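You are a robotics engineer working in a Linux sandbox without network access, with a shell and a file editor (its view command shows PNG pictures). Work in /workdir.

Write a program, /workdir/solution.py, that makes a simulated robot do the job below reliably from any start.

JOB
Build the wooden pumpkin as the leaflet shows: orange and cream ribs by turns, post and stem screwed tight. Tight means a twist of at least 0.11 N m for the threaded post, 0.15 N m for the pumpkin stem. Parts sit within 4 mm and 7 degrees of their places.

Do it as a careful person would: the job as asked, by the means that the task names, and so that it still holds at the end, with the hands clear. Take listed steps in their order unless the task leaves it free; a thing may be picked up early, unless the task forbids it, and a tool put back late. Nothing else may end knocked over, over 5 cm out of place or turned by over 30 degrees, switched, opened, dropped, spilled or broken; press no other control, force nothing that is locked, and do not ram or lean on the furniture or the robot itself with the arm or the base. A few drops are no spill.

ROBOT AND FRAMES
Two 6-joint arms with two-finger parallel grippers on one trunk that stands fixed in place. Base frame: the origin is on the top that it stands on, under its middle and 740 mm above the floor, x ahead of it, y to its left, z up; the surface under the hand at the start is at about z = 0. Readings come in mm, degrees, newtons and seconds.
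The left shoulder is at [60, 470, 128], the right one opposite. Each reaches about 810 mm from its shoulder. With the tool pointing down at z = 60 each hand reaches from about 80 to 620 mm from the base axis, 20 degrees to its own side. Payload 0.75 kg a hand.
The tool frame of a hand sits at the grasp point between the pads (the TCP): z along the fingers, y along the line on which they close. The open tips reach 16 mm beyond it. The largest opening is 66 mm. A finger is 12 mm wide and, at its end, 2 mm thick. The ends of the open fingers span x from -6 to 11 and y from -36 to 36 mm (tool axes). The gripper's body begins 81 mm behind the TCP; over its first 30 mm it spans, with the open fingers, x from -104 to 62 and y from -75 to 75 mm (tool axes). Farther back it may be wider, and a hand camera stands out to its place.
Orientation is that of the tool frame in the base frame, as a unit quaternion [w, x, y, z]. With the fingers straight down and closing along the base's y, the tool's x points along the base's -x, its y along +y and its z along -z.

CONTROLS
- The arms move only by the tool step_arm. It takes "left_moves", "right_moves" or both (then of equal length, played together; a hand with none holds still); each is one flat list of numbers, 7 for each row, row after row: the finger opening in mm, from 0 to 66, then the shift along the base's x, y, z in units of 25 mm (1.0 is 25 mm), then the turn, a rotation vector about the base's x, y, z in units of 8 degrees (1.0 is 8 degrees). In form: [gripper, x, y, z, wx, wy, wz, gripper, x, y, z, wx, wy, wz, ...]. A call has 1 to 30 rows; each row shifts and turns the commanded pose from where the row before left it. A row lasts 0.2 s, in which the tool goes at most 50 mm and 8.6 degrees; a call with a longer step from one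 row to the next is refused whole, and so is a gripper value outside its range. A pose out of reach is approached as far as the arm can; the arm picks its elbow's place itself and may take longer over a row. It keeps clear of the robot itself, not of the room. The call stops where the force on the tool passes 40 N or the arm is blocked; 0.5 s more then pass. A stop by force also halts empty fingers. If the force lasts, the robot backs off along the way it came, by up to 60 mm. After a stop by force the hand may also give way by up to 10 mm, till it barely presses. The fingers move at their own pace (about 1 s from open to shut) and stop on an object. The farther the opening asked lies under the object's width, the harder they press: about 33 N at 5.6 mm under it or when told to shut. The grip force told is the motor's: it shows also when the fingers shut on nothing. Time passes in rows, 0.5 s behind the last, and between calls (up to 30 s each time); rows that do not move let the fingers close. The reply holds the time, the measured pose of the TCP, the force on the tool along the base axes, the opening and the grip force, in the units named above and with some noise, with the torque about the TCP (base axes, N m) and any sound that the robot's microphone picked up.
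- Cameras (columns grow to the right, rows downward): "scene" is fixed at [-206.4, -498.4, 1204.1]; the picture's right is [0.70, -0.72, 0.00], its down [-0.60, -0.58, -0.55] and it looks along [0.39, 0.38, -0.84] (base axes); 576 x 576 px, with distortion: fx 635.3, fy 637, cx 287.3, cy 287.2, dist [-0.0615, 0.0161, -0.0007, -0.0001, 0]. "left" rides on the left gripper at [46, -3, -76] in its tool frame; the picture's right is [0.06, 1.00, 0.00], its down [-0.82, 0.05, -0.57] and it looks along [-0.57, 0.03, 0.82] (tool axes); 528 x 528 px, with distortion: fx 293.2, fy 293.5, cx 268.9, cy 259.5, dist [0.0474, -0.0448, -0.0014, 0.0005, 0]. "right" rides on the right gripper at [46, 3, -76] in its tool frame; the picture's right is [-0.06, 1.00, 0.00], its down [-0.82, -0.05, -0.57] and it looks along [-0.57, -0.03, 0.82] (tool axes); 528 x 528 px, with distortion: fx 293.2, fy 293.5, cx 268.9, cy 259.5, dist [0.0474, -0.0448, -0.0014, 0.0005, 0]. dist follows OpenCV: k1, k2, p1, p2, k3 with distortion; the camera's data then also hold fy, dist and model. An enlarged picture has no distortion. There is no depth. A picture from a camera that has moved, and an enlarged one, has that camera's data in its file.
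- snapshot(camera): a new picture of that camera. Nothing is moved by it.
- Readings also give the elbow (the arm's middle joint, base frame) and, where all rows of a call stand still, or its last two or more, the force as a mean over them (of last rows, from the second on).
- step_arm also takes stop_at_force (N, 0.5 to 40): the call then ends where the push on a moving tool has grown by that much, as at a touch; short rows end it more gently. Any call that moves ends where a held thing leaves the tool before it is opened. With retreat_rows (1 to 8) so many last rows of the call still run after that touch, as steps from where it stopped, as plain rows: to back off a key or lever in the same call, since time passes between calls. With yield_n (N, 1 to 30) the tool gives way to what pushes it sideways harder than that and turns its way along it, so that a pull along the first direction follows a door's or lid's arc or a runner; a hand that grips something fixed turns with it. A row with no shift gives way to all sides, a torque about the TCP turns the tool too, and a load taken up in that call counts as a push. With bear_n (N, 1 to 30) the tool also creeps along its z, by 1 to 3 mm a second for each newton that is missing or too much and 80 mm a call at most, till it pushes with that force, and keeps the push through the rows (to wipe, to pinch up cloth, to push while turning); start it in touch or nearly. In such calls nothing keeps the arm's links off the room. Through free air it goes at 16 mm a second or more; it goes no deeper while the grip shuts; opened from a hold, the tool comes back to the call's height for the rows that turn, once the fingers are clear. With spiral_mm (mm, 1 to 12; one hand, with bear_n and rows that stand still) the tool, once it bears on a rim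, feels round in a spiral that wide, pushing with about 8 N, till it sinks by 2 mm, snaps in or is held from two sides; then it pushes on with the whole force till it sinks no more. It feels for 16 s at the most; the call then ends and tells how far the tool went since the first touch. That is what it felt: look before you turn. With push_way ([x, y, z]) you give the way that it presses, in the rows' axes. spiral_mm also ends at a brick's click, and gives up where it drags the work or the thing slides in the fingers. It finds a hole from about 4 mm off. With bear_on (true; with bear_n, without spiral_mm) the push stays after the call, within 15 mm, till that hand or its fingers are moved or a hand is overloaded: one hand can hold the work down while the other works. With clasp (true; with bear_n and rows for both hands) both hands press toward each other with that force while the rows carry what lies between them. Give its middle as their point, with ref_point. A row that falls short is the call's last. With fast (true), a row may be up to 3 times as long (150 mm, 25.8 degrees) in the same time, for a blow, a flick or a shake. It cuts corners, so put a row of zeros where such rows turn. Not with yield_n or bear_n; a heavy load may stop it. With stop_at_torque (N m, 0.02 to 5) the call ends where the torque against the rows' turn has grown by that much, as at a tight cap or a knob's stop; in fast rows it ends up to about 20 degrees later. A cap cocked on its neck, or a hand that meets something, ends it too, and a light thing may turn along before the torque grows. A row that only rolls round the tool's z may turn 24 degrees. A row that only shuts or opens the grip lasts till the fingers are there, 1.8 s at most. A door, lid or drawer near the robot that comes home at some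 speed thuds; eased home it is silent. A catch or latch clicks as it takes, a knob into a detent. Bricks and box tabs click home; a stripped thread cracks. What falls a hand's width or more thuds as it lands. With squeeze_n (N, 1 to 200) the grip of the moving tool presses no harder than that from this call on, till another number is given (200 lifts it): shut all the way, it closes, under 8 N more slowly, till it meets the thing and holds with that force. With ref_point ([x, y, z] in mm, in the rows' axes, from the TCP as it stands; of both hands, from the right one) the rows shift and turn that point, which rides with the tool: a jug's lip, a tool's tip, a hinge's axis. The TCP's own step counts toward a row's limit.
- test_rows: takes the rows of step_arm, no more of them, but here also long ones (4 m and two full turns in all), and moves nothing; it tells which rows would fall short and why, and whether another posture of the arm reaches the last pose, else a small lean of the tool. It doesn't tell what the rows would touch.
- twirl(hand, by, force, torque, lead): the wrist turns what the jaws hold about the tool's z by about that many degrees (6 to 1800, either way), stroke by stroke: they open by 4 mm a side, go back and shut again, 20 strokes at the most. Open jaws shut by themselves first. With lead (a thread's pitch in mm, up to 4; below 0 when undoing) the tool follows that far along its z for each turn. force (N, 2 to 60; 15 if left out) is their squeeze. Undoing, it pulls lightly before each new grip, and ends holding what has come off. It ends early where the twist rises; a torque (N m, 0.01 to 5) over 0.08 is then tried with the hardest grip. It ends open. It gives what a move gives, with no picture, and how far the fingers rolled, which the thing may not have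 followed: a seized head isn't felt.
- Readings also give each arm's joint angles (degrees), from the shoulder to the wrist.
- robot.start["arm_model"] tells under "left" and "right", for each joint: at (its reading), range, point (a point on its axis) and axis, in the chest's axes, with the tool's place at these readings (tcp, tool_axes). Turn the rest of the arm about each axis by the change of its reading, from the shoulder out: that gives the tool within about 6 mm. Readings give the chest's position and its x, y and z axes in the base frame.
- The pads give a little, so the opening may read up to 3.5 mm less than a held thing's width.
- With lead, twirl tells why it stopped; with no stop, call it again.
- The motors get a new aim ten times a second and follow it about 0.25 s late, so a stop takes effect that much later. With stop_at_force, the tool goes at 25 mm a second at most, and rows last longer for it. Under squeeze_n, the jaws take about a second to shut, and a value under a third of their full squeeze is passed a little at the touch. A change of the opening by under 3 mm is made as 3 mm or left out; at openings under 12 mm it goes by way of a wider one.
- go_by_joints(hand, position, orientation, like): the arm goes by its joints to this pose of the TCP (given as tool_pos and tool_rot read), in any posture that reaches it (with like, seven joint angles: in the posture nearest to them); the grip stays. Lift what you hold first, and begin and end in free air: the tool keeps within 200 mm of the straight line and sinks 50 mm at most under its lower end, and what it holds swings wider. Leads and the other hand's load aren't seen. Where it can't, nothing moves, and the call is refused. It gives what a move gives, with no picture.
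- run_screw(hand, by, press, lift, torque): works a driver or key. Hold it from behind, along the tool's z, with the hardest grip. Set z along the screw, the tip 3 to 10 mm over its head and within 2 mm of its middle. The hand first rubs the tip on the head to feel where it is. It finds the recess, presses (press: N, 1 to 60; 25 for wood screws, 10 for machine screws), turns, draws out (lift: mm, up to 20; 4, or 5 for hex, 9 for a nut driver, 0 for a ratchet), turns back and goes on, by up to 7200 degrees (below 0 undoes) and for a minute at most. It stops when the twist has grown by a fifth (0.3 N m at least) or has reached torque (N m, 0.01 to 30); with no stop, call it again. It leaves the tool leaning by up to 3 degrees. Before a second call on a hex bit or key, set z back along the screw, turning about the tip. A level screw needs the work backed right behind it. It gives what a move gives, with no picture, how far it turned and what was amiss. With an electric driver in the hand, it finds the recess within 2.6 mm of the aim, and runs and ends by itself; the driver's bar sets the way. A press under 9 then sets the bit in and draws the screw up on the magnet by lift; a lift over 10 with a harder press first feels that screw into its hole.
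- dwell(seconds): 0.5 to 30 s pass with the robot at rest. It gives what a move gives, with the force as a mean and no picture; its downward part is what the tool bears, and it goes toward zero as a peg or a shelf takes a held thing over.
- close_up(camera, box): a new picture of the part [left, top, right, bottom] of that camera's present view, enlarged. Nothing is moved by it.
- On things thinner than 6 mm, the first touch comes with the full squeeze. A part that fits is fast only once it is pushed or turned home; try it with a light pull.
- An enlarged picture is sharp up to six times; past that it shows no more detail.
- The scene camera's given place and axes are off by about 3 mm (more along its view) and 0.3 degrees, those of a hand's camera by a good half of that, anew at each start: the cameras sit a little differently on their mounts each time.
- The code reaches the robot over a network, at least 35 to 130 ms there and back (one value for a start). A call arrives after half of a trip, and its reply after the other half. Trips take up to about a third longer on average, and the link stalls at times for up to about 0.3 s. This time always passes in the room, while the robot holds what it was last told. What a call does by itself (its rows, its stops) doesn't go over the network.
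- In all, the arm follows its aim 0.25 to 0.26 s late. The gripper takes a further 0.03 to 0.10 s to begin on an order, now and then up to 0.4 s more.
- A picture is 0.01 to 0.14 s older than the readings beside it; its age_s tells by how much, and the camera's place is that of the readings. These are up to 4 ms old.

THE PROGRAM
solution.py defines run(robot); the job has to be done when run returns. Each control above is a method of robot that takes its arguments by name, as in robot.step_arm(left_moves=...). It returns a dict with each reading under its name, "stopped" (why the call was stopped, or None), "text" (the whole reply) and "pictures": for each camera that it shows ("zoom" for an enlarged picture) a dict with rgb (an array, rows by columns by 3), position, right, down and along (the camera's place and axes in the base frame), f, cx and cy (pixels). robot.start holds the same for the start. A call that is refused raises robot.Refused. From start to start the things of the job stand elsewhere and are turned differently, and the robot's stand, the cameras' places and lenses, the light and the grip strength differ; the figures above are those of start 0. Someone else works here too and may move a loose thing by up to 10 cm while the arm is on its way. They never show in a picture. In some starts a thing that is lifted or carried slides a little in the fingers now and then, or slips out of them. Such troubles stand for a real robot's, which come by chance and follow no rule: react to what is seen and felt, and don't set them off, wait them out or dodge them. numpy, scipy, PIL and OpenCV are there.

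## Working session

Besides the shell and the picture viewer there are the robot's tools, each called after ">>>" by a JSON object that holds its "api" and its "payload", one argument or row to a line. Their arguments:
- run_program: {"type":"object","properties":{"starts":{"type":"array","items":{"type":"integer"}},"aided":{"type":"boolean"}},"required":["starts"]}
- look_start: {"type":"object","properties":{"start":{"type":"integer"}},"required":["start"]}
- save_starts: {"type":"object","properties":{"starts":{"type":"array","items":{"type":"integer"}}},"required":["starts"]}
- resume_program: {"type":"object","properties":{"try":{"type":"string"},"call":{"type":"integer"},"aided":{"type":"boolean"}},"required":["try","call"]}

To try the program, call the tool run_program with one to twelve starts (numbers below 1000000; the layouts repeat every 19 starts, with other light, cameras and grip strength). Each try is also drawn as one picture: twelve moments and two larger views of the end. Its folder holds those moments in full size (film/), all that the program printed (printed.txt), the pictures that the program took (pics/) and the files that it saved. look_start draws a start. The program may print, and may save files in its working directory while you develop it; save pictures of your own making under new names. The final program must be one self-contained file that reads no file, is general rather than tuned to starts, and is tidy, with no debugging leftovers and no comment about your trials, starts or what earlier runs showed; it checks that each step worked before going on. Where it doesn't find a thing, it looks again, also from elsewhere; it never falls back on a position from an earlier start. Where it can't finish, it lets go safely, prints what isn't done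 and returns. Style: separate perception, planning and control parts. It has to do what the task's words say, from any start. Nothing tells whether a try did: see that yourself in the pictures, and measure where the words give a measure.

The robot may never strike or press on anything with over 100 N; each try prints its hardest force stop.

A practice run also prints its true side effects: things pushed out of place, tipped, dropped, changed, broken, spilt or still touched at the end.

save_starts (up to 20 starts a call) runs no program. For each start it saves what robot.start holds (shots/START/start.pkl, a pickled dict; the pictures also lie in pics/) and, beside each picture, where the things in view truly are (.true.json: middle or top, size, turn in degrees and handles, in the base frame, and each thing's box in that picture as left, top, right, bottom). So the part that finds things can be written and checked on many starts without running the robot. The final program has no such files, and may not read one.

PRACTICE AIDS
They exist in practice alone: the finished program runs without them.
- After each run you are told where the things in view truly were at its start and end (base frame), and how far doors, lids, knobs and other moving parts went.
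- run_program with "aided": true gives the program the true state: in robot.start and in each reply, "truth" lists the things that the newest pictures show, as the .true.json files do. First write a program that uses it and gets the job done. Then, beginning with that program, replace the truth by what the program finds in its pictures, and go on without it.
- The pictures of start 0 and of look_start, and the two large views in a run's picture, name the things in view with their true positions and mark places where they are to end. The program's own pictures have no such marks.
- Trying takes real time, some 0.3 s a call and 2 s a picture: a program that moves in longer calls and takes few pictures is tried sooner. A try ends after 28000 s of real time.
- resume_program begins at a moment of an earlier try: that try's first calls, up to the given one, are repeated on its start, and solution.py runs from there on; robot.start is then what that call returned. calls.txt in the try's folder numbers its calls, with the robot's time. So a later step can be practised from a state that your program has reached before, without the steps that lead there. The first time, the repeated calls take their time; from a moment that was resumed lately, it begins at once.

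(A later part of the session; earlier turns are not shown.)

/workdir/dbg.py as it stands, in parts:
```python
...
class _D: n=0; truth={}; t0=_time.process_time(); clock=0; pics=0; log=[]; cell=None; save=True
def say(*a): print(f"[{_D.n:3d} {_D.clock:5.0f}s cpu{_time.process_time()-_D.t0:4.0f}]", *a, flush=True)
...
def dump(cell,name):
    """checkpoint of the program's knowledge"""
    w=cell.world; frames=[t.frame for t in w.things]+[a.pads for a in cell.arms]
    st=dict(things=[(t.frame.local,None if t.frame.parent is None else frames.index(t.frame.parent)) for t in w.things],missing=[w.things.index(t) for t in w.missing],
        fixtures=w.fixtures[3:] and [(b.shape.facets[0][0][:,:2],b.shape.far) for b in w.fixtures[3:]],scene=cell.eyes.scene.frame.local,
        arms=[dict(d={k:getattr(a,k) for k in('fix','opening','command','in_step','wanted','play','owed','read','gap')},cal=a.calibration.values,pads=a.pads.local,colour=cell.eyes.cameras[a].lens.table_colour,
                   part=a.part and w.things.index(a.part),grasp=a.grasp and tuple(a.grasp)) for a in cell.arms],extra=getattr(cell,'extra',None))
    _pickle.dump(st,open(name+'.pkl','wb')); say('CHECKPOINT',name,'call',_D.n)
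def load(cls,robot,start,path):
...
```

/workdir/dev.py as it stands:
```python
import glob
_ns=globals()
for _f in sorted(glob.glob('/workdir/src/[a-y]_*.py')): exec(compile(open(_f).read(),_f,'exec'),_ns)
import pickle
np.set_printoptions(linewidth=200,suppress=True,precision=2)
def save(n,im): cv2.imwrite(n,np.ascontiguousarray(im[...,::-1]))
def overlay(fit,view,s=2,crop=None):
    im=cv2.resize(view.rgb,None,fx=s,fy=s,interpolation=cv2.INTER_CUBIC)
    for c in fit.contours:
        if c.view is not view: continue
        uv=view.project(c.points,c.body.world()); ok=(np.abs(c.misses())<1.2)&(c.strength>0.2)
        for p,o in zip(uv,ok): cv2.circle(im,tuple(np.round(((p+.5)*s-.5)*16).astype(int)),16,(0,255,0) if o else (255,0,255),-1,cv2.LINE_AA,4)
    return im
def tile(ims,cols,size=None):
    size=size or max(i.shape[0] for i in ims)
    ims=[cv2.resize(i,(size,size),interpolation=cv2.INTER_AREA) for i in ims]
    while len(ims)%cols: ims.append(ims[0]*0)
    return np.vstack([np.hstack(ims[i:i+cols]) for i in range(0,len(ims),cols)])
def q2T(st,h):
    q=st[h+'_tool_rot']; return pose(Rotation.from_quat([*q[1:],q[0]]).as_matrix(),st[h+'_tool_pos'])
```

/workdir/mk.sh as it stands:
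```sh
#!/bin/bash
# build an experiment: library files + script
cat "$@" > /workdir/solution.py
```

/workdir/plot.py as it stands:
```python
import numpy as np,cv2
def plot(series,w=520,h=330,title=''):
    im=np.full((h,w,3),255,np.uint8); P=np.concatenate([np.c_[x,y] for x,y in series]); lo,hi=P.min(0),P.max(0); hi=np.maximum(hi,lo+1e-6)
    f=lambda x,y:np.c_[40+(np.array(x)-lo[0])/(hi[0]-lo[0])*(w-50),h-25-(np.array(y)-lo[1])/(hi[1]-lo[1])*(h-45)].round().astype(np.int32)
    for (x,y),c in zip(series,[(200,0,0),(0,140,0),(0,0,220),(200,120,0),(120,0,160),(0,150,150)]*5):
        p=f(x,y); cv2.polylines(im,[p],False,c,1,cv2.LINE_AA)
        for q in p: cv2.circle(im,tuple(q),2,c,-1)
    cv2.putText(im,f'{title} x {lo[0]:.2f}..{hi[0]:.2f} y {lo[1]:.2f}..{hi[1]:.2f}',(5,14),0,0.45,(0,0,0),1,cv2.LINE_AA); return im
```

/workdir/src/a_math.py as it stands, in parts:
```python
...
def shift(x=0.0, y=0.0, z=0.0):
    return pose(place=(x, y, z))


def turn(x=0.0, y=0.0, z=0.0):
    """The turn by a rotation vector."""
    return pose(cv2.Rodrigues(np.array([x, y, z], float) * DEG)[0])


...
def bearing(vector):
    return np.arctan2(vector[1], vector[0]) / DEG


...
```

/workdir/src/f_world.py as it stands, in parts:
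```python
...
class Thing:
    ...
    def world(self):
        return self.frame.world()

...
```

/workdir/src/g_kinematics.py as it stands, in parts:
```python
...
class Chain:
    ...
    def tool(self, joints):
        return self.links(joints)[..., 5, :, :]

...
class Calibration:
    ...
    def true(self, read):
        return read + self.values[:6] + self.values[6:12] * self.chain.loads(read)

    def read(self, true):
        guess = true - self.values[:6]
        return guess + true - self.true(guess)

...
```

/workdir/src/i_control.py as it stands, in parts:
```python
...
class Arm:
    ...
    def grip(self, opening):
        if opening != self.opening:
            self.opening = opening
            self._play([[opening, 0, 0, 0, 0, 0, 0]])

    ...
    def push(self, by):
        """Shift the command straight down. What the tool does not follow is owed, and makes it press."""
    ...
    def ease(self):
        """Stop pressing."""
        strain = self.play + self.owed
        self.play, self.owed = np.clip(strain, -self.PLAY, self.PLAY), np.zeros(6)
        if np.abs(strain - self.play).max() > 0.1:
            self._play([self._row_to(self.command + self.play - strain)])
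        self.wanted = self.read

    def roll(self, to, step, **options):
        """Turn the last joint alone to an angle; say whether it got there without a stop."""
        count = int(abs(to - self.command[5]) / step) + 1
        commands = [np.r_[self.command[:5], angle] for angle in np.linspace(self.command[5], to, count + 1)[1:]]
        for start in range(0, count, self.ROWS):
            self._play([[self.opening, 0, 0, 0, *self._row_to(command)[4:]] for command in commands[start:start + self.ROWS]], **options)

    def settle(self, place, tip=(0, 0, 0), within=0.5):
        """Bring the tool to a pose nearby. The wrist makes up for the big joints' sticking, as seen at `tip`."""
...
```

```bash
cd /workdir; cut -c1-200 $(ls -d runs/* | tail -1)/printed.txt
```

```text
[  3   188s cpu   0] back -159.1 -0.95 [251.82 -16.13 143.65] 34.0 [0.3, 0.1, 1.3] -0.05 [([252.0, -18.0], -87.0, 0.0), ([252.0, -18.0], 152.0, 29.0)]
[ 10   194s cpu   0] settled -159.2 -0.26 [251.13 -16.84 140.53] 34.0 [-1.5, -2.7, -1.7] -0.09 [([252.0, -18.0], -87.0, 0.0), ([252.0, -18.0], 152.0, 29.0)]
[ 13   197s cpu   0] grip -159.2 -0.29 [251.83 -17.03 140.35] 18.6 [1.3, 2.8, 6.1] 0.03 [([252.0, -18.0], -87.0, 0.0), ([252.0, -18.0], 152.0, 29.0)]
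[ 15   201s cpu   0] fwd -0.3 0.28 [250.94 -18.15 140.03] 18.6 [-3.4, -6.2, 2.0] 0.14 [([252.0, -18.0], -87.0, 0.0), ([253.0, -18.0], -7.0, 29.0)]
[ 17   206s cpu   0] fwd 159.5 0.53 [251.32 -16.44 139.33] 18.6 [2.8, 6.4, 7.4] 0.16 [([253.0, -18.0], -87.0, 0.0), ([253.0, -17.0], -167.0, 28.0)]
[ 21   212s cpu   0] back -159.6 -0.39 [251.34 -18.04 138.84] 33.6 [-2.4, -3.0, -0.5] -0.12 [([253.0, -18.0], -87.0, 0.0), ([253.0, -18.0], -168.0, 28.0)]
[ 25   216s cpu   0] settled -159.4 -0.55 [251.04 -17.34 142.23] 33.6 [-3.3, -7.7, -2.8] -0.08 [([253.0, -18.0], -87.0, 0.0), ([253.0, -18.0], -168.0, 28.0)]
[ 28   218s cpu   0] grip -159.4 -0.52 [251.14 -17.43 142.45] 18.4 [2.1, 5.6, 9.3] -0.1 [([253.0, -18.0], -87.0, 0.0), ([253.0, -17.0], -168.0, 28.0)]
[ 30   223s cpu   0] fwd -0.4 0.37 [251.42 -17.25 141.8 ] 18.4 [3.1, 5.2, 7.5] 0.16 [([253.0, -18.0], -87.0, 0.0), ([253.0, -17.0], 33.0, 27.0)]
[ 32   228s cpu   0] fwd 159.6 0.36 [251.53 -17.44 141.21] 18.4 [2.8, 5.7, 8.7] 0.14 [([253.0, -17.0], -87.0, 0.0), ([253.0, -17.0], -127.0, 27.0)]
[ 36   234s cpu   0] back -159.1 -0.89 [251.53 -17.34 141.71] 33.6 [0.6, 2.8, 2.9] -0.11 [([253.0, -17.0], -87.0, 0.0), ([253.0, -17.0], -127.0, 27.0)]
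[ 43   240s cpu   0] settled -158.9 0.36 [250.86 -19.24 141.74] 33.6 [-3.1, -8.4, -1.3] 0.09 [([253.0, -17.0], -87.0, 0.0), ([253.0, -17.0], -127.0, 27.0)]
[ 46   242s cpu   0] grip -158.8 0.18 [250.74 -17.84 141.55] 18.6 [3.2, 5.0, 9.8] 0.07 [([253.0, -17.0], -87.0, 0.0), ([253.0, -17.0], -127.0, 27.0)]
[ 48   247s cpu   0] fwd -0.3 0.32 [251.33 -16.83 141.06] 18.6 [-2.2, -8.3, 0.1] 0.12 [([253.0, -17.0], -87.0, 0.0), ([252.0, -18.0], 75.0, 26.0)]
[ 50   252s cpu   0] fwd 159.8 0.24 [251.14 -17.93 140.26] 18.6 [2.0, 1.0, 5.0] 0.12 [([253.0, -17.0], -87.0, 0.0), ([253.0, -17.0], -84.0, 26.0)]
[ 54   258s cpu   0] back -159.1 -0.9 [248.96 -19.35 137.55] 33.6 [-2.1, -6.9, -1.7] -0.11 [([253.0, -17.0], -87.0, 0.0), ([253.0, -17.0], -84.0, 26.0)]
[ 60   264s cpu   0] settled -159.4 -0.5 [251.43 -17.05 140.63] 33.6 [-5.3, -10.5, -1.4] -0.05 [([253.0, -17.0], -87.0, 0.0), ([253.0, -17.0], -84.0, 26.0)]
[ 63   266s cpu   0] grip -159.3 -0.64 [251.82 -16.74 140.63] 18.6 [1.4, 3.4, 11.9] -0.01 [([253.0, -17.0], -87.0, 0.0), ([253.0, -17.0], -84.0, 26.0)]
[ 65   271s cpu   0] fwd -0.3 0.33 [251.53 -17.36 140.21] 18.6 [-2.9, -9.4, 4.8] 0.14 [([253.0, -17.0], -87.0, 0.0), ([253.0, -17.0], 117.0, 25.0)]
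[ 67   276s cpu   0] fwd 159.6 0.42 [251.92 -16.56 139.6 ] 18.4 [-4.0, -7.7, 4.8] 0.17 [([253.0, -17.0], -87.0, 0.0), ([253.0, -17.0], -43.0, 25.0)]
[ 71   282s cpu   0] back -159.4 -0.59 [252.22 -16.96 136.62] 34.4 [-0.8, 0.0, 1.6] -0.08 [([253.0, -17.0], -87.0, 0.0), ([253.0, -17.0], -43.0, 25.0)]
[ 76   286s cpu   0] settled -158.9 -0.22 [251.03 -16.82 141.46] 34.4 [4.8, 10.0, 0.5] -0.1 [([253.0, -17.0], -87.0, 0.0), ([253.0, -17.0], -43.0, 25.0)]
[ 79   288s cpu   0] grip -158.8 -0.35 [251.23 -17.01 141.59] 18.6 [5.2, 8.1, 6.5] -0.02 [([253.0, -17.0], -87.0, 0.0), ([253.0, -17.0], -43.0, 25.0)]
[ 81   290s cpu   0] fwd -120.3 0.32 [251.13 -17.11 141.28] 18.6 [5.0, 10.2, 4.3] 0.11 [([253.0, -17.0], -87.0, 0.0), ([253.0, -17.0], -81.0, 25.0)]
[ 83   292s cpu   0] fwd -80.2 0.21 [251.03 -17.   141.2 ] 18.6 [2.3, 2.6, 0.7] 0.13 [([253.0, -17.0], -87.0, 0.0), ([253.0, -17.0], -121.0, 24.0)]
[ 85   294s cpu   0] fwd -40.5 0.46 [251.13 -16.9  141.09] 18.6 [3.9, 5.4, 4.0] 0.16 [([253.0, -17.0], -87.0, 0.0), ([253.0, -17.0], -161.0, 24.0)]
[ 87   296s cpu   1] fwd -0.5 0.5 [251.03 -17.3  141.  ] 18.6 [-0.7, -3.0, -0.2] 0.19 [([253.0, -17.0], -87.0, 0.0), ([253.0, -17.0], 165.0, 24.0)]
[ 89   298s cpu   1] fwd 39.5 0.5 [250.73 -17.1  141.  ] 18.6 [1.6, 1.3, 1.1] 0.3 [([253.0, -17.0], -87.0, 0.0), ([253.0, -17.0], 153.0, 24.0)]
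[ 91   299s cpu   1] fwd 79.8 0.18 [249.63 -16.89 140.81] 18.6 [3.3, 3.8, 1.7] 0.19 [([253.0, -17.0], -87.0, 0.0), ([253.0, -17.0], 153.0, 24.0)]
[ 93   301s cpu   1] fwd 119.6 0.35 [248.49 -13.79 141.18] 16.8 [1.8, 5.9, 0.7] 0.12 [([255.0, -19.0], -89.0, 0.0), ([255.0, -19.0], 151.0, 24.0)]
[ 95   303s cpu   1] fwd 159.3 0.72 [255.8  -16.07 141.32] 12.8 [3.2, 3.0, 3.8] 0.13 [([257.0, -29.0], -95.0, 0.0), ([257.0, -29.0], 145.0, 24.0)]
[ 99   310s cpu   1] back -158.7 -1.25 [246.19 -19.82 147.37] 34.4 [-6.3, -13.1, -0.2] -0.28 [([275.0, -17.0], -87.0, 0.0), ([275.0, -16.0], 153.0, 24.0)]
[106   317s cpu   1] settled -159.4 -1.14 [248.63 -15.72 145.35] 33.6 [-16.2, -14.9, 31.5] -0.49 [([277.0, -12.0], -88.0, 0.0), ([277.0, -12.0], 152.0, 24.0)]
[107   318s cpu   1] STOPPED step_arm stopped in row 1 (right hand): the force on the tool passed its limit at 52 N (the readings are from after the stop); the commanded pose is now the measured one
[107   318s cpu   1] NOTE step_arm stops so far : 1, the hardest at 52 N
[107   318s cpu   1] NOTE step_arm stopped in row 1 (right hand) : the force on the tool passed its limit at 52 N (the readings are from after the stop); the commanded pose is now the measured one
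Traceback (most recent call last):
  File "solution.py", line 1801, in run
    a.grip(0); a.push(6); show('grip')
    ~~~~~~^^^
  File "solution.py", line 1221, in grip
    self._play([[opening, 0, 0, 0, 0, 0, 0]])
    ~~~~~~~~~~^^^^^^^^^^^^^^^^^^^^^^^^^^^^^^^
  File "solution.py", line 1212, in _play
    raise Trouble(f"the {self.side} arm stopped: {reply['stopped'] or 'out of reach'}")
<run_path>.Trouble: the right arm stopped: stopped in row 1 (right hand): the force on the tool passed its limit at 52 N (the readings are from after the stop); the commanded pose is now the measured 
```

```bash
cd /workdir; cat > x6.py <<'E'
def run(robot):
    cell=load(Hands,robot,1,'/workdir/runs/018_start1/around.pkl'); w=cell.world; a=cell.arms[1]; spy=a.robot; post=w.post
    def show(tag):
        r=_D.move; p=spy.snapshot(camera='right')
        say(tag,round(a.read[5],1),round(a.command[5]-a.read[5],2),a.tool.world()[:3,3],r['right_opening'],r['right_ft_force'][2],r['right_ft_torque'][2],[(t['yaw']) for t in p['truth'] if 'post' in t['name'] or 'base' in t['name']])
    try:
      for s in range(5):
        a.grip(34); a.roll(-160,23)
        T=a.tool.world(); goal=shift(*w.base.world()[:2,3],141)@turn(z=bearing(T[:,0])+180)@turn(y=180)
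        a.settle(goal)
        a.grip(0); a.push(4)
        a.roll(160 if s<4 else -40,8); show('fwd')
        if s<4: a.ease()
      dump(cell,'near')
      for to in np.arange(-30,40,4.):
        a.roll(to,2); show('fine')
    except Exception: print(_tb.format_exc())
    print(' '*1500)
E
./mk.sh src/[a-y]_*.py dbg.py x6.py
```

```text
(no output)
```

>>> {"api": "resume_program", "payload": {
  "try": "018_start1",
  "call": 98,
  "aided": true
}}

```text
start 1: the program ran to its end; ended at 310 s after 97 calls; force stops 0; side effects: rp post is still touched; picture: runs/021_start1/film.png
truly, at the start (base frame, mm): round pumpkin base middle [252.0, -18.0, 19.0], turned -87.0 degrees; orange rib middle [427.0, 394.0, 78.0], turned 163.0 degrees; cream rib middle [402.0, 310.0, 78.0], turned 163.0 degrees; orange rib middle [415.0, 352.0, 78.0], turned 163.0 degrees; cream rib middle [450.0, -313.0, 78.0], turned 143.0 degrees; orange rib middle [477.0, -278.0, 78.0], turned 143.0 degrees; cream rib middle [389.0, 268.0, 78.0], turned 163.0 degrees; orange rib middle [423.0, -348.0, 78.0], turned 143.0 degrees; cream rib middle [397.0, -383.0, 78.0], turned 143.0 degrees; green crown middle [158.0, 149.0, 11.0], turned -96.0 degrees; wooden leaf middle [149.0, -188.0, 43.0], turned -178.0 degrees; wooden leaf middle [151.0, -232.0, 43.0], turned -178.0 degrees; threaded post middle [370.0, 228.0, 81.0], turned 73.0 degrees; pumpkin stem middle [327.0, -186.0, 22.0], turned 73.0 degrees; short rib rack middle [432.0, -327.0, 11.0], turned -127.0 degrees; long rib rack middle [396.0, 312.0, 11.0], turned -107.0 degrees
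truly, at the end (base frame, mm): round pumpkin base middle [252.0, -17.0, 19.0], turned -87.0 degrees; orange rib middle [427.0, 394.0, 78.0], turned 163.0 degrees; cream rib middle [402.0, 310.0, 78.0], turned 163.0 degrees; orange rib middle [415.0, 352.0, 78.0], turned 163.0 degrees; cream rib middle [450.0, -313.0, 78.0], turned 143.0 degrees; orange rib middle [477.0, -278.0, 78.0], turned 143.0 degrees; cream rib middle [389.0, 268.0, 78.0], turned 163.0 degrees; orange rib middle [423.0, -348.0, 78.0], turned 143.0 degrees; cream rib middle [397.0, -383.0, 78.0], turned 143.0 degrees; green crown middle [158.0, 149.0, 11.0], turned -96.0 degrees; wooden leaf middle [149.0, -188.0, 43.0], turned -178.0 degrees; wooden leaf middle [151.0, -232.0, 43.0], turned -178.0 degrees; threaded post middle [252.0, -17.0, 99.0], turned 153.0 degrees; pumpkin stem middle [327.0, -186.0, 22.0], turned 73.0 degrees; leaf block middle [173.0, -210.0, 11.0], turned -88.0 degrees; short rib rack middle [432.0, -327.0, 11.0], turned -127.0 degrees
.8 ] 18.4 0.0 0.22 [-87.0, 169.0]
[ 77   297s cpu   0] fine -1.9 -0.07 [251.13 -16.11 141.  ] 18.6 -0.6 0.24 [-87.0, 168.0]
[ 79   298s cpu   0] fine 1.7 0.33 [251.43 -15.7  141.01] 18.6 2.4 0.23 [-87.0, 167.0]
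[ 81   300s cpu   0] fine 5.8 0.16 [251.62 -15.61 141.  ] 18.6 0.2 0.3 [-87.0, 164.0]
[ 83   301s cpu   0] fine 9.7 0.29 [251.82 -15.71 140.71] 18.6 0.8 0.27 [-87.0, 161.0]
[ 85   302s cpu   1] fine 13.4 0.6 [251.92 -15.71 140.7 ] 18.6 0.5 0.31 [-87.0, 158.0]
[ 87   303s cpu   1] fine 17.5 0.54 [252.12 -15.71 140.71] 18.6 -0.5 0.33 [-87.0, 155.0]
[ 89   305s cpu   1] fine 21.5 0.5 [252.12 -15.8  140.71] 18.4 -0.4 0.3 [-87.0, 153.0]
[ 91   306s cpu   1] fine 25.3 0.74 [252.72 -15.61 140.61] 18.6 1.8 0.32 [-87.0, 153.0]
[ 93   307s cpu   1] fine 29.8 0.23 [252.82 -15.7  140.61] 18.6 7.1 0.26 [-87.0, 153.0]
[ 95   308s cpu   1] fine 33.7 0.32 [252.72 -15.81 140.6 ] 18.4 7.5 0.22 [-87.0, 153.0]
[ 97   310s cpu   1] fine 37.9 0.14 [252.92 -16.   140.51] 18.6 2.1 0.23 [-87.0, 153.0]
```

```bash
cd /workdir; cut -c1-200 $(ls -d runs/* | tail -1)/printed.txt; tail -3 $(ls -d runs/* | tail -1)/calls.txt
```

```text
[ 10   203s cpu   0] fwd 159.6 0.36 [251.42 -16.75 140.82] 18.6 3.2 0.15 [-87.0, -167.0]
[ 24   226s cpu   0] fwd 159.6 0.38 [251.53 -18.44 135.43] 18.4 4.2 0.13 [-87.0, -126.0]
[ 37   248s cpu   0] fwd 159.7 0.29 [251.13 -17.52 138.77] 18.6 5.3 0.16 [-87.0, -84.0]
[ 48   269s cpu   0] fwd 159.7 0.26 [251.24 -18.44 140.03] 18.4 9.2 0.17 [-87.0, -42.0]
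[ 61   286s cpu   0] fwd -40.0 0.03 [251.04 -16.92 140.99] 18.6 2.9 0.12 [-87.0, -161.0]
[ 61   286s cpu   0] CHECKPOINT near call 61
[ 63   288s cpu   0] fine -30.0 -0.03 [251.04 -16.81 140.9 ] 18.6 3.0 0.14 [-87.0, -171.0]
[ 65   290s cpu   0] fine -25.8 -0.23 [251.14 -16.81 140.89] 18.6 4.7 0.11 [-87.0, -175.0]
[ 67   291s cpu   0] fine -22.1 0.05 [251.14 -16.81 140.89] 18.6 2.9 0.16 [-87.0, -179.0]
[ 69   292s cpu   0] fine -18.1 0.1 [251.14 -16.82 140.89] 18.6 2.6 0.2 [-87.0, 178.0]
[ 71   293s cpu   0] fine -14.1 0.06 [251.23 -16.71 140.8 ] 18.6 2.0 0.2 [-87.0, 174.0]
[ 73   295s cpu   0] fine -10.2 0.25 [251.33 -16.71 140.8 ] 18.6 4.8 0.24 [-87.0, 170.0]
[ 75   296s cpu   0] fine -6.1 0.06 [251.33 -16.41 140.8 ] 18.4 0.0 0.22 [-87.0, 169.0]
[ 77   297s cpu   0] fine -1.9 -0.07 [251.13 -16.11 141.  ] 18.6 -0.6 0.24 [-87.0, 168.0]
[ 79   298s cpu   0] fine 1.7 0.33 [251.43 -15.7  141.01] 18.6 2.4 0.23 [-87.0, 167.0]
[ 81   300s cpu   0] fine 5.8 0.16 [251.62 -15.61 141.  ] 18.6 0.2 0.3 [-87.0, 164.0]
[ 83   301s cpu   0] fine 9.7 0.29 [251.82 -15.71 140.71] 18.6 0.8 0.27 [-87.0, 161.0]
[ 85   302s cpu   1] fine 13.4 0.6 [251.92 -15.71 140.7 ] 18.6 0.5 0.31 [-87.0, 158.0]
[ 87   303s cpu   1] fine 17.5 0.54 [252.12 -15.71 140.71] 18.6 -0.5 0.33 [-87.0, 155.0]
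[ 89   305s cpu   1] fine 21.5 0.5 [252.12 -15.8  140.71] 18.4 -0.4 0.3 [-87.0, 153.0]
[ 91   306s cpu   1] fine 25.3 0.74 [252.72 -15.61 140.61] 18.6 1.8 0.32 [-87.0, 153.0]
[ 93   307s cpu   1] fine 29.8 0.23 [252.82 -15.7  140.61] 18.6 7.1 0.26 [-87.0, 153.0]
[ 95   308s cpu   1] fine 33.7 0.32 [252.72 -15.81 140.6 ] 18.4 7.5 0.22 [-87.0, 153.0]
[ 97   310s cpu   1] fine 37.9 0.14 [252.92 -16.   140.51] 18.6 2.1 0.23 [-87.0, 153.0]
                                                                                                                                                                                                        
193 308.5 s snapshot
194 309.7 s step_arm
195 309.7 s snapshot
```

```bash
cd /workdir; cat > x6.py <<'E'
def run(robot):
    cell=load(Hands,robot,1,'/workdir/runs/021_start1/near.pkl'); w=cell.world; a=cell.arms[1]; spy=a.robot; post=w.post
    def show(tag):
        r=_D.move; p=spy.snapshot(camera='right')
        say(tag,a.read-cmd,a.tool.world()[:3,3],r['right_opening'],r['right_ft_force'][2],r['right_ft_torque'][2],[(t['yaw']) for t in p['truth'] if 'post' in t['name'] or 'base' in t['name']])
    def roll(to,step,**k):
        try: a.roll(to,step,**k)
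        except Trouble: pass
        show(f'roll {to} {k}')
    cmd=a.command*[1,1,1,1,1,0]
    try:
        a.ease(); roll(-38,2)
        roll(100,8,stop_at_torque=0.07)
        a.grip(34); show('open')
        roll(-160,23); roll(0,23); roll(160,23); roll(0,23)
        for t in(0.12,0.14,0.16,0.18,0.2,0.22):
            a.grip(34); a.roll(-20,20)
            T=a.tool.world(); a.settle(shift(*w.base.world()[:2,3],141)@turn(z=bearing(T[:,0])+180)@turn(y=180))
            a.grip(0); roll(20,2,stop_at_torque=t)
    except Exception: print(_tb.format_exc())
    print(' '*1500)
E
./mk.sh src/[a-y]_*.py dbg.py x6.py
```

```text
(no output)
```

>>> {"api": "resume_program", "payload": {
  "try": "021_start1",
  "call": 159,
  "aided": true
}}

```text
start 1: the program ran to its end; ended at 389 s after 69 calls; force stops 0; side effects: rp post is still touched; picture: runs/022_start1/film.png
truly, at the start (base frame, mm): round pumpkin base middle [252.0, -18.0, 19.0], turned -87.0 degrees; orange rib middle [427.0, 394.0, 78.0], turned 163.0 degrees; cream rib middle [402.0, 310.0, 78.0], turned 163.0 degrees; orange rib middle [415.0, 352.0, 78.0], turned 163.0 degrees; cream rib middle [450.0, -313.0, 78.0], turned 143.0 degrees; orange rib middle [477.0, -278.0, 78.0], turned 143.0 degrees; cream rib middle [389.0, 268.0, 78.0], turned 163.0 degrees; orange rib middle [423.0, -348.0, 78.0], turned 143.0 degrees; cream rib middle [397.0, -383.0, 78.0], turned 143.0 degrees; green crown middle [158.0, 149.0, 11.0], turned -96.0 degrees; wooden leaf middle [149.0, -188.0, 43.0], turned -178.0 degrees; wooden leaf middle [151.0, -232.0, 43.0], turned -178.0 degrees; threaded post middle [370.0, 228.0, 81.0], turned 73.0 degrees; pumpkin stem middle [327.0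, -186.0, 22.0], turned 73.0 degrees; short rib rack middle [432.0, -327.0, 11.0], turned -127.0 degrees; long rib rack middle [396.0, 312.0, 11.0], turned -107.0 degrees
truly, at the end (base frame, mm): round pumpkin base middle [252.0, -18.0, 19.0], turned -88.0 degrees; orange rib middle [427.0, 394.0, 78.0], turned 163.0 degrees; cream rib middle [402.0, 310.0, 78.0], turned 163.0 degrees; orange rib middle [415.0, 352.0, 78.0], turned 163.0 degrees; cream rib middle [450.0, -313.0, 78.0], turned 143.0 degrees; orange rib middle [477.0, -278.0, 78.0], turned 143.0 degrees; cream rib middle [389.0, 268.0, 78.0], turned 163.0 degrees; orange rib middle [423.0, -348.0, 78.0], turned 143.0 degrees; cream rib middle [397.0, -383.0, 78.0], turned 143.0 degrees; green crown middle [158.0, 149.0, 11.0], turned -96.0 degrees; wooden leaf middle [149.0, -188.0, 43.0], turned -178.0 degrees; wooden leaf middle [151.0, -232.0, 43.0], turned -178.0 degrees; threaded post middle [252.0, -18.0, 99.0], turned 152.0 degrees; pumpkin stem middle [327.0, -186.0, 22.0], turned 73.0 degrees; leaf block middle [173.0, -210.0, 11.0], turned -88.0 degrees; long rib rack middle [396.0, 312.0, 11.0], turned -107.0 degrees
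u   0] NOTE step_arm stopped in row 10 (right hand) : the torque grew by the amount asked; the commanded pose is now the measured one
[ 25   318s cpu   0] roll 20 {'stop_at_torque': 0.12} [-0.4  -0.12  1.41 -0.03  0.38 -3.02] [250.27 -19.93 142.06] 18.6 1.7 -0.11 [-87.0, 153.0]
[ 31   330s cpu   0] roll 20 {'stop_at_torque': 0.14} [-0.56  0.77  0.36  0.09 -0.12 18.64] [253.5  -14.72 139.96] 18.6 1.0 0.32 [-87.0, 153.0]
[ 40   344s cpu   0] roll 20 {'stop_at_torque': 0.16} [-0.49 -0.13  1.66  0.24 -0.36 18.78] [250.74 -18.44 140.84] 18.6 -0.2 0.33 [-88.0, 152.0]
[ 51   360s cpu   0] roll 20 {'stop_at_torque': 0.18} [-0.51 -0.16  1.26  0.11 -0.58 19.14] [252.22 -16.52 143.25] 18.6 0.4 0.23 [-88.0, 152.0]
[ 58   372s cpu   0] roll 20 {'stop_at_torque': 0.2} [-0.61  0.14  1.36  0.47  0.09 18.65] [250.85 -18.86 140.11] 18.6 2.3 0.34 [-88.0, 152.0]
[ 69   388s cpu   0] roll 20 {'stop_at_torque': 0.22} [-0.66  0.93 -0.06  0.24  0.47 18.64] [253.7  -15.23 140.74] 18.6 0.4 0.29 [-88.0, 152.0]
```

```bash
cd /workdir; grep -v NOTE $(ls -d runs/* | tail -1)/printed.txt | cut -c1-250
```

```text
[  3   288s cpu   0] roll -38 {} [ -0.19   0.68   0.29  -0.36   0.79 -37.85] [250.94 -16.81 141.1 ] 18.6 0.5 0.14 [-87.0, -163.0]
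[  5   295s cpu   0] roll 100 {'stop_at_torque': 0.07} [-0.22  0.67  0.48 -0.17  0.66 99.42] [250.44 -16.92 140.18] 18.6 0.4 0.25 [-87.0, 153.0]
[  7   296s cpu   0] open [ -0.19   0.61   0.63  -0.11   0.1  100.16] [250.52 -15.52 139.88] 33.6 2.9 0.12 [-87.0, 153.0]
[  9   300s cpu   0] roll -160 {} [  -0.13    0.78    0.37   -0.02    0.54 -158.81] [249.52 -15.63 139.77] 33.6 2.9 -0.11 [-87.0, 153.0]
[ 11   302s cpu   0] roll 0 {} [-0.12  0.76  0.48  0.07  0.75 -0.58] [248.73 -16.54 139.46] 33.6 0.3 0.11 [-87.0, 153.0]
[ 13   304s cpu   0] roll 160 {} [ -0.1    0.76   0.56  -0.13   0.44 159.76] [249.53 -16.02 138.98] 33.6 0.7 0.06 [-87.0, 153.0]
[ 15   306s cpu   0] roll 0 {} [-0.08  0.67  0.79  0.07  0.5   1.01] [248.23 -16.74 138.55] 33.6 -0.4 -0.11 [-87.0, 153.0]
[ 24   318s cpu   0] STOPPED step_arm stopped in row 10 (right hand): the torque grew by the amount asked; the commanded pose is now the measured one
[ 25   318s cpu   0] roll 20 {'stop_at_torque': 0.12} [-0.4  -0.12  1.41 -0.03  0.38 -3.02] [250.27 -19.93 142.06] 18.6 1.7 -0.11 [-87.0, 153.0]
[ 31   330s cpu   0] roll 20 {'stop_at_torque': 0.14} [-0.56  0.77  0.36  0.09 -0.12 18.64] [253.5  -14.72 139.96] 18.6 1.0 0.32 [-87.0, 153.0]
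[ 40   344s cpu   0] roll 20 {'stop_at_torque': 0.16} [-0.49 -0.13  1.66  0.24 -0.36 18.78] [250.74 -18.44 140.84] 18.6 -0.2 0.33 [-88.0, 152.0]
[ 51   360s cpu   0] roll 20 {'stop_at_torque': 0.18} [-0.51 -0.16  1.26  0.11 -0.58 19.14] [252.22 -16.52 143.25] 18.6 0.4 0.23 [-88.0, 152.0]
[ 58   372s cpu   0] roll 20 {'stop_at_torque': 0.2} [-0.61  0.14  1.36  0.47  0.09 18.65] [250.85 -18.86 140.11] 18.6 2.3 0.34 [-88.0, 152.0]
[ 69   388s cpu   0] roll 20 {'stop_at_torque': 0.22} [-0.66  0.93 -0.06  0.24  0.47 18.64] [253.7  -15.23 140.74] 18.6 0.4 0.29 [-88.0, 152.0]
                                                                                                                                                                                                                                                          
```

```bash
cd /workdir; cat tr.py | head -40; ls shots/1 shots/1/pics; python3 -c "
import json,glob
t=json.load(open(glob.glob('shots/1/pics/*scene.true.json')[0])); t=t['things'] if isinstance(t,dict) else t
print(t[0]); print([x['name'] for x in t])"; cat m19.py | head -40
```

```text
from dev import *
import json
def truth_of(s):
    T=[]
    for f in glob.glob(f'/workdir/shots/{s}/pics/*.true.json'):
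        for t in json.load(open(f))['things']:
            if not any(t['name']==u['name'] and t['centre']==u['centre'] for u in T): T.append(t)
    return T
def true_pose(t):
    W=shift(*t['centre'])@turn(z=t['yaw']); n=t['name']
    if 'base' in n: return W@shift(z=5)
    if 'rack' in n or 'block' in n: return W@turn(z=-90)@shift(z=-11)
    if 'rib' in n: return W@shift(6.3,0,-56)
    if 'leaf' in n: return W@turn(y=t['tilt'])@shift(-22,0,-21.6)
    return W@shift(z=-t['size'][2]/2)
KIND={'round pumpkin base':(BASE,'walnut'),'orange rib':(RIB,'orange'),'cream rib':(RIB,'cream'),'green crown':(CROWN,'green'),'wooden leaf':(LEAF,'green'),'threaded post':(POST,'walnut'),'pumpkin stem':(STEM,'bark'),'short rib rack':(SHORT_RACK,'pine'),'long rib rack':(LONG_RACK,'pine'),'leaf block':(LEAF_BLOCK,'pine')}
def true_bodies(T): return [Body(KIND[t['name']][0],Frame(true_pose(t)),KIND[t['name']][1]) for t in T if t['name'] in KIND]
def start(s): return pickle.load(open(f'/workdir/shots/{s}/start.pkl','rb'))
shots/1:
pics
start.pkl

shots/1/pics:
000_left.json
000_left.png
000_left.true.json
000_right.json
000_right.png
000_right.true.json
000_scene.json
000_scene.png
000_scene.true.json
{'name': 'round pumpkin base', 'centre': [252.0, -18.0, 19.0], 'size': [195.0, 195.0, 38.0], 'yaw': -87.0, 'tilt': 0, 'foot_top_z': [0.0, 38.0], 'box': [192, 316, 288, 399]}
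['round pumpkin base', 'orange rib', 'cream rib', 'orange rib', 'cream rib', 'orange rib', 'cream rib', 'orange rib', 'cream rib', 'green crown', 'wooden leaf', 'wooden leaf', 'threaded post', 'pumpkin stem', 'short rib rack', 'long rib rack']
from tr import *
from plot import plot
import sys
L=pickle.load(open(sys.argv[1],'rb')); ims=[]
for j in range(6):
    E=[e for e in L if e['j']==j]; x=np.array([e['x'] for e in E]); R=np.array([e['read'] for e in E]); R-=R[0]
    F=np.array([e['reply']['right_mean force'] for e in E])
    ims.append(plot([(x,F[:,0]/5),(x,F[:,1]/5),(x,F[:,2]/5),(x,R[:,3]+3),(x,R[:,4]+3),(x,R[:,5]+3)],title='xyzuvw'[j],h=380))
save('v/a.png',np.vstack([np.hstack(ims[:3]),np.hstack(ims[3:])]))
```

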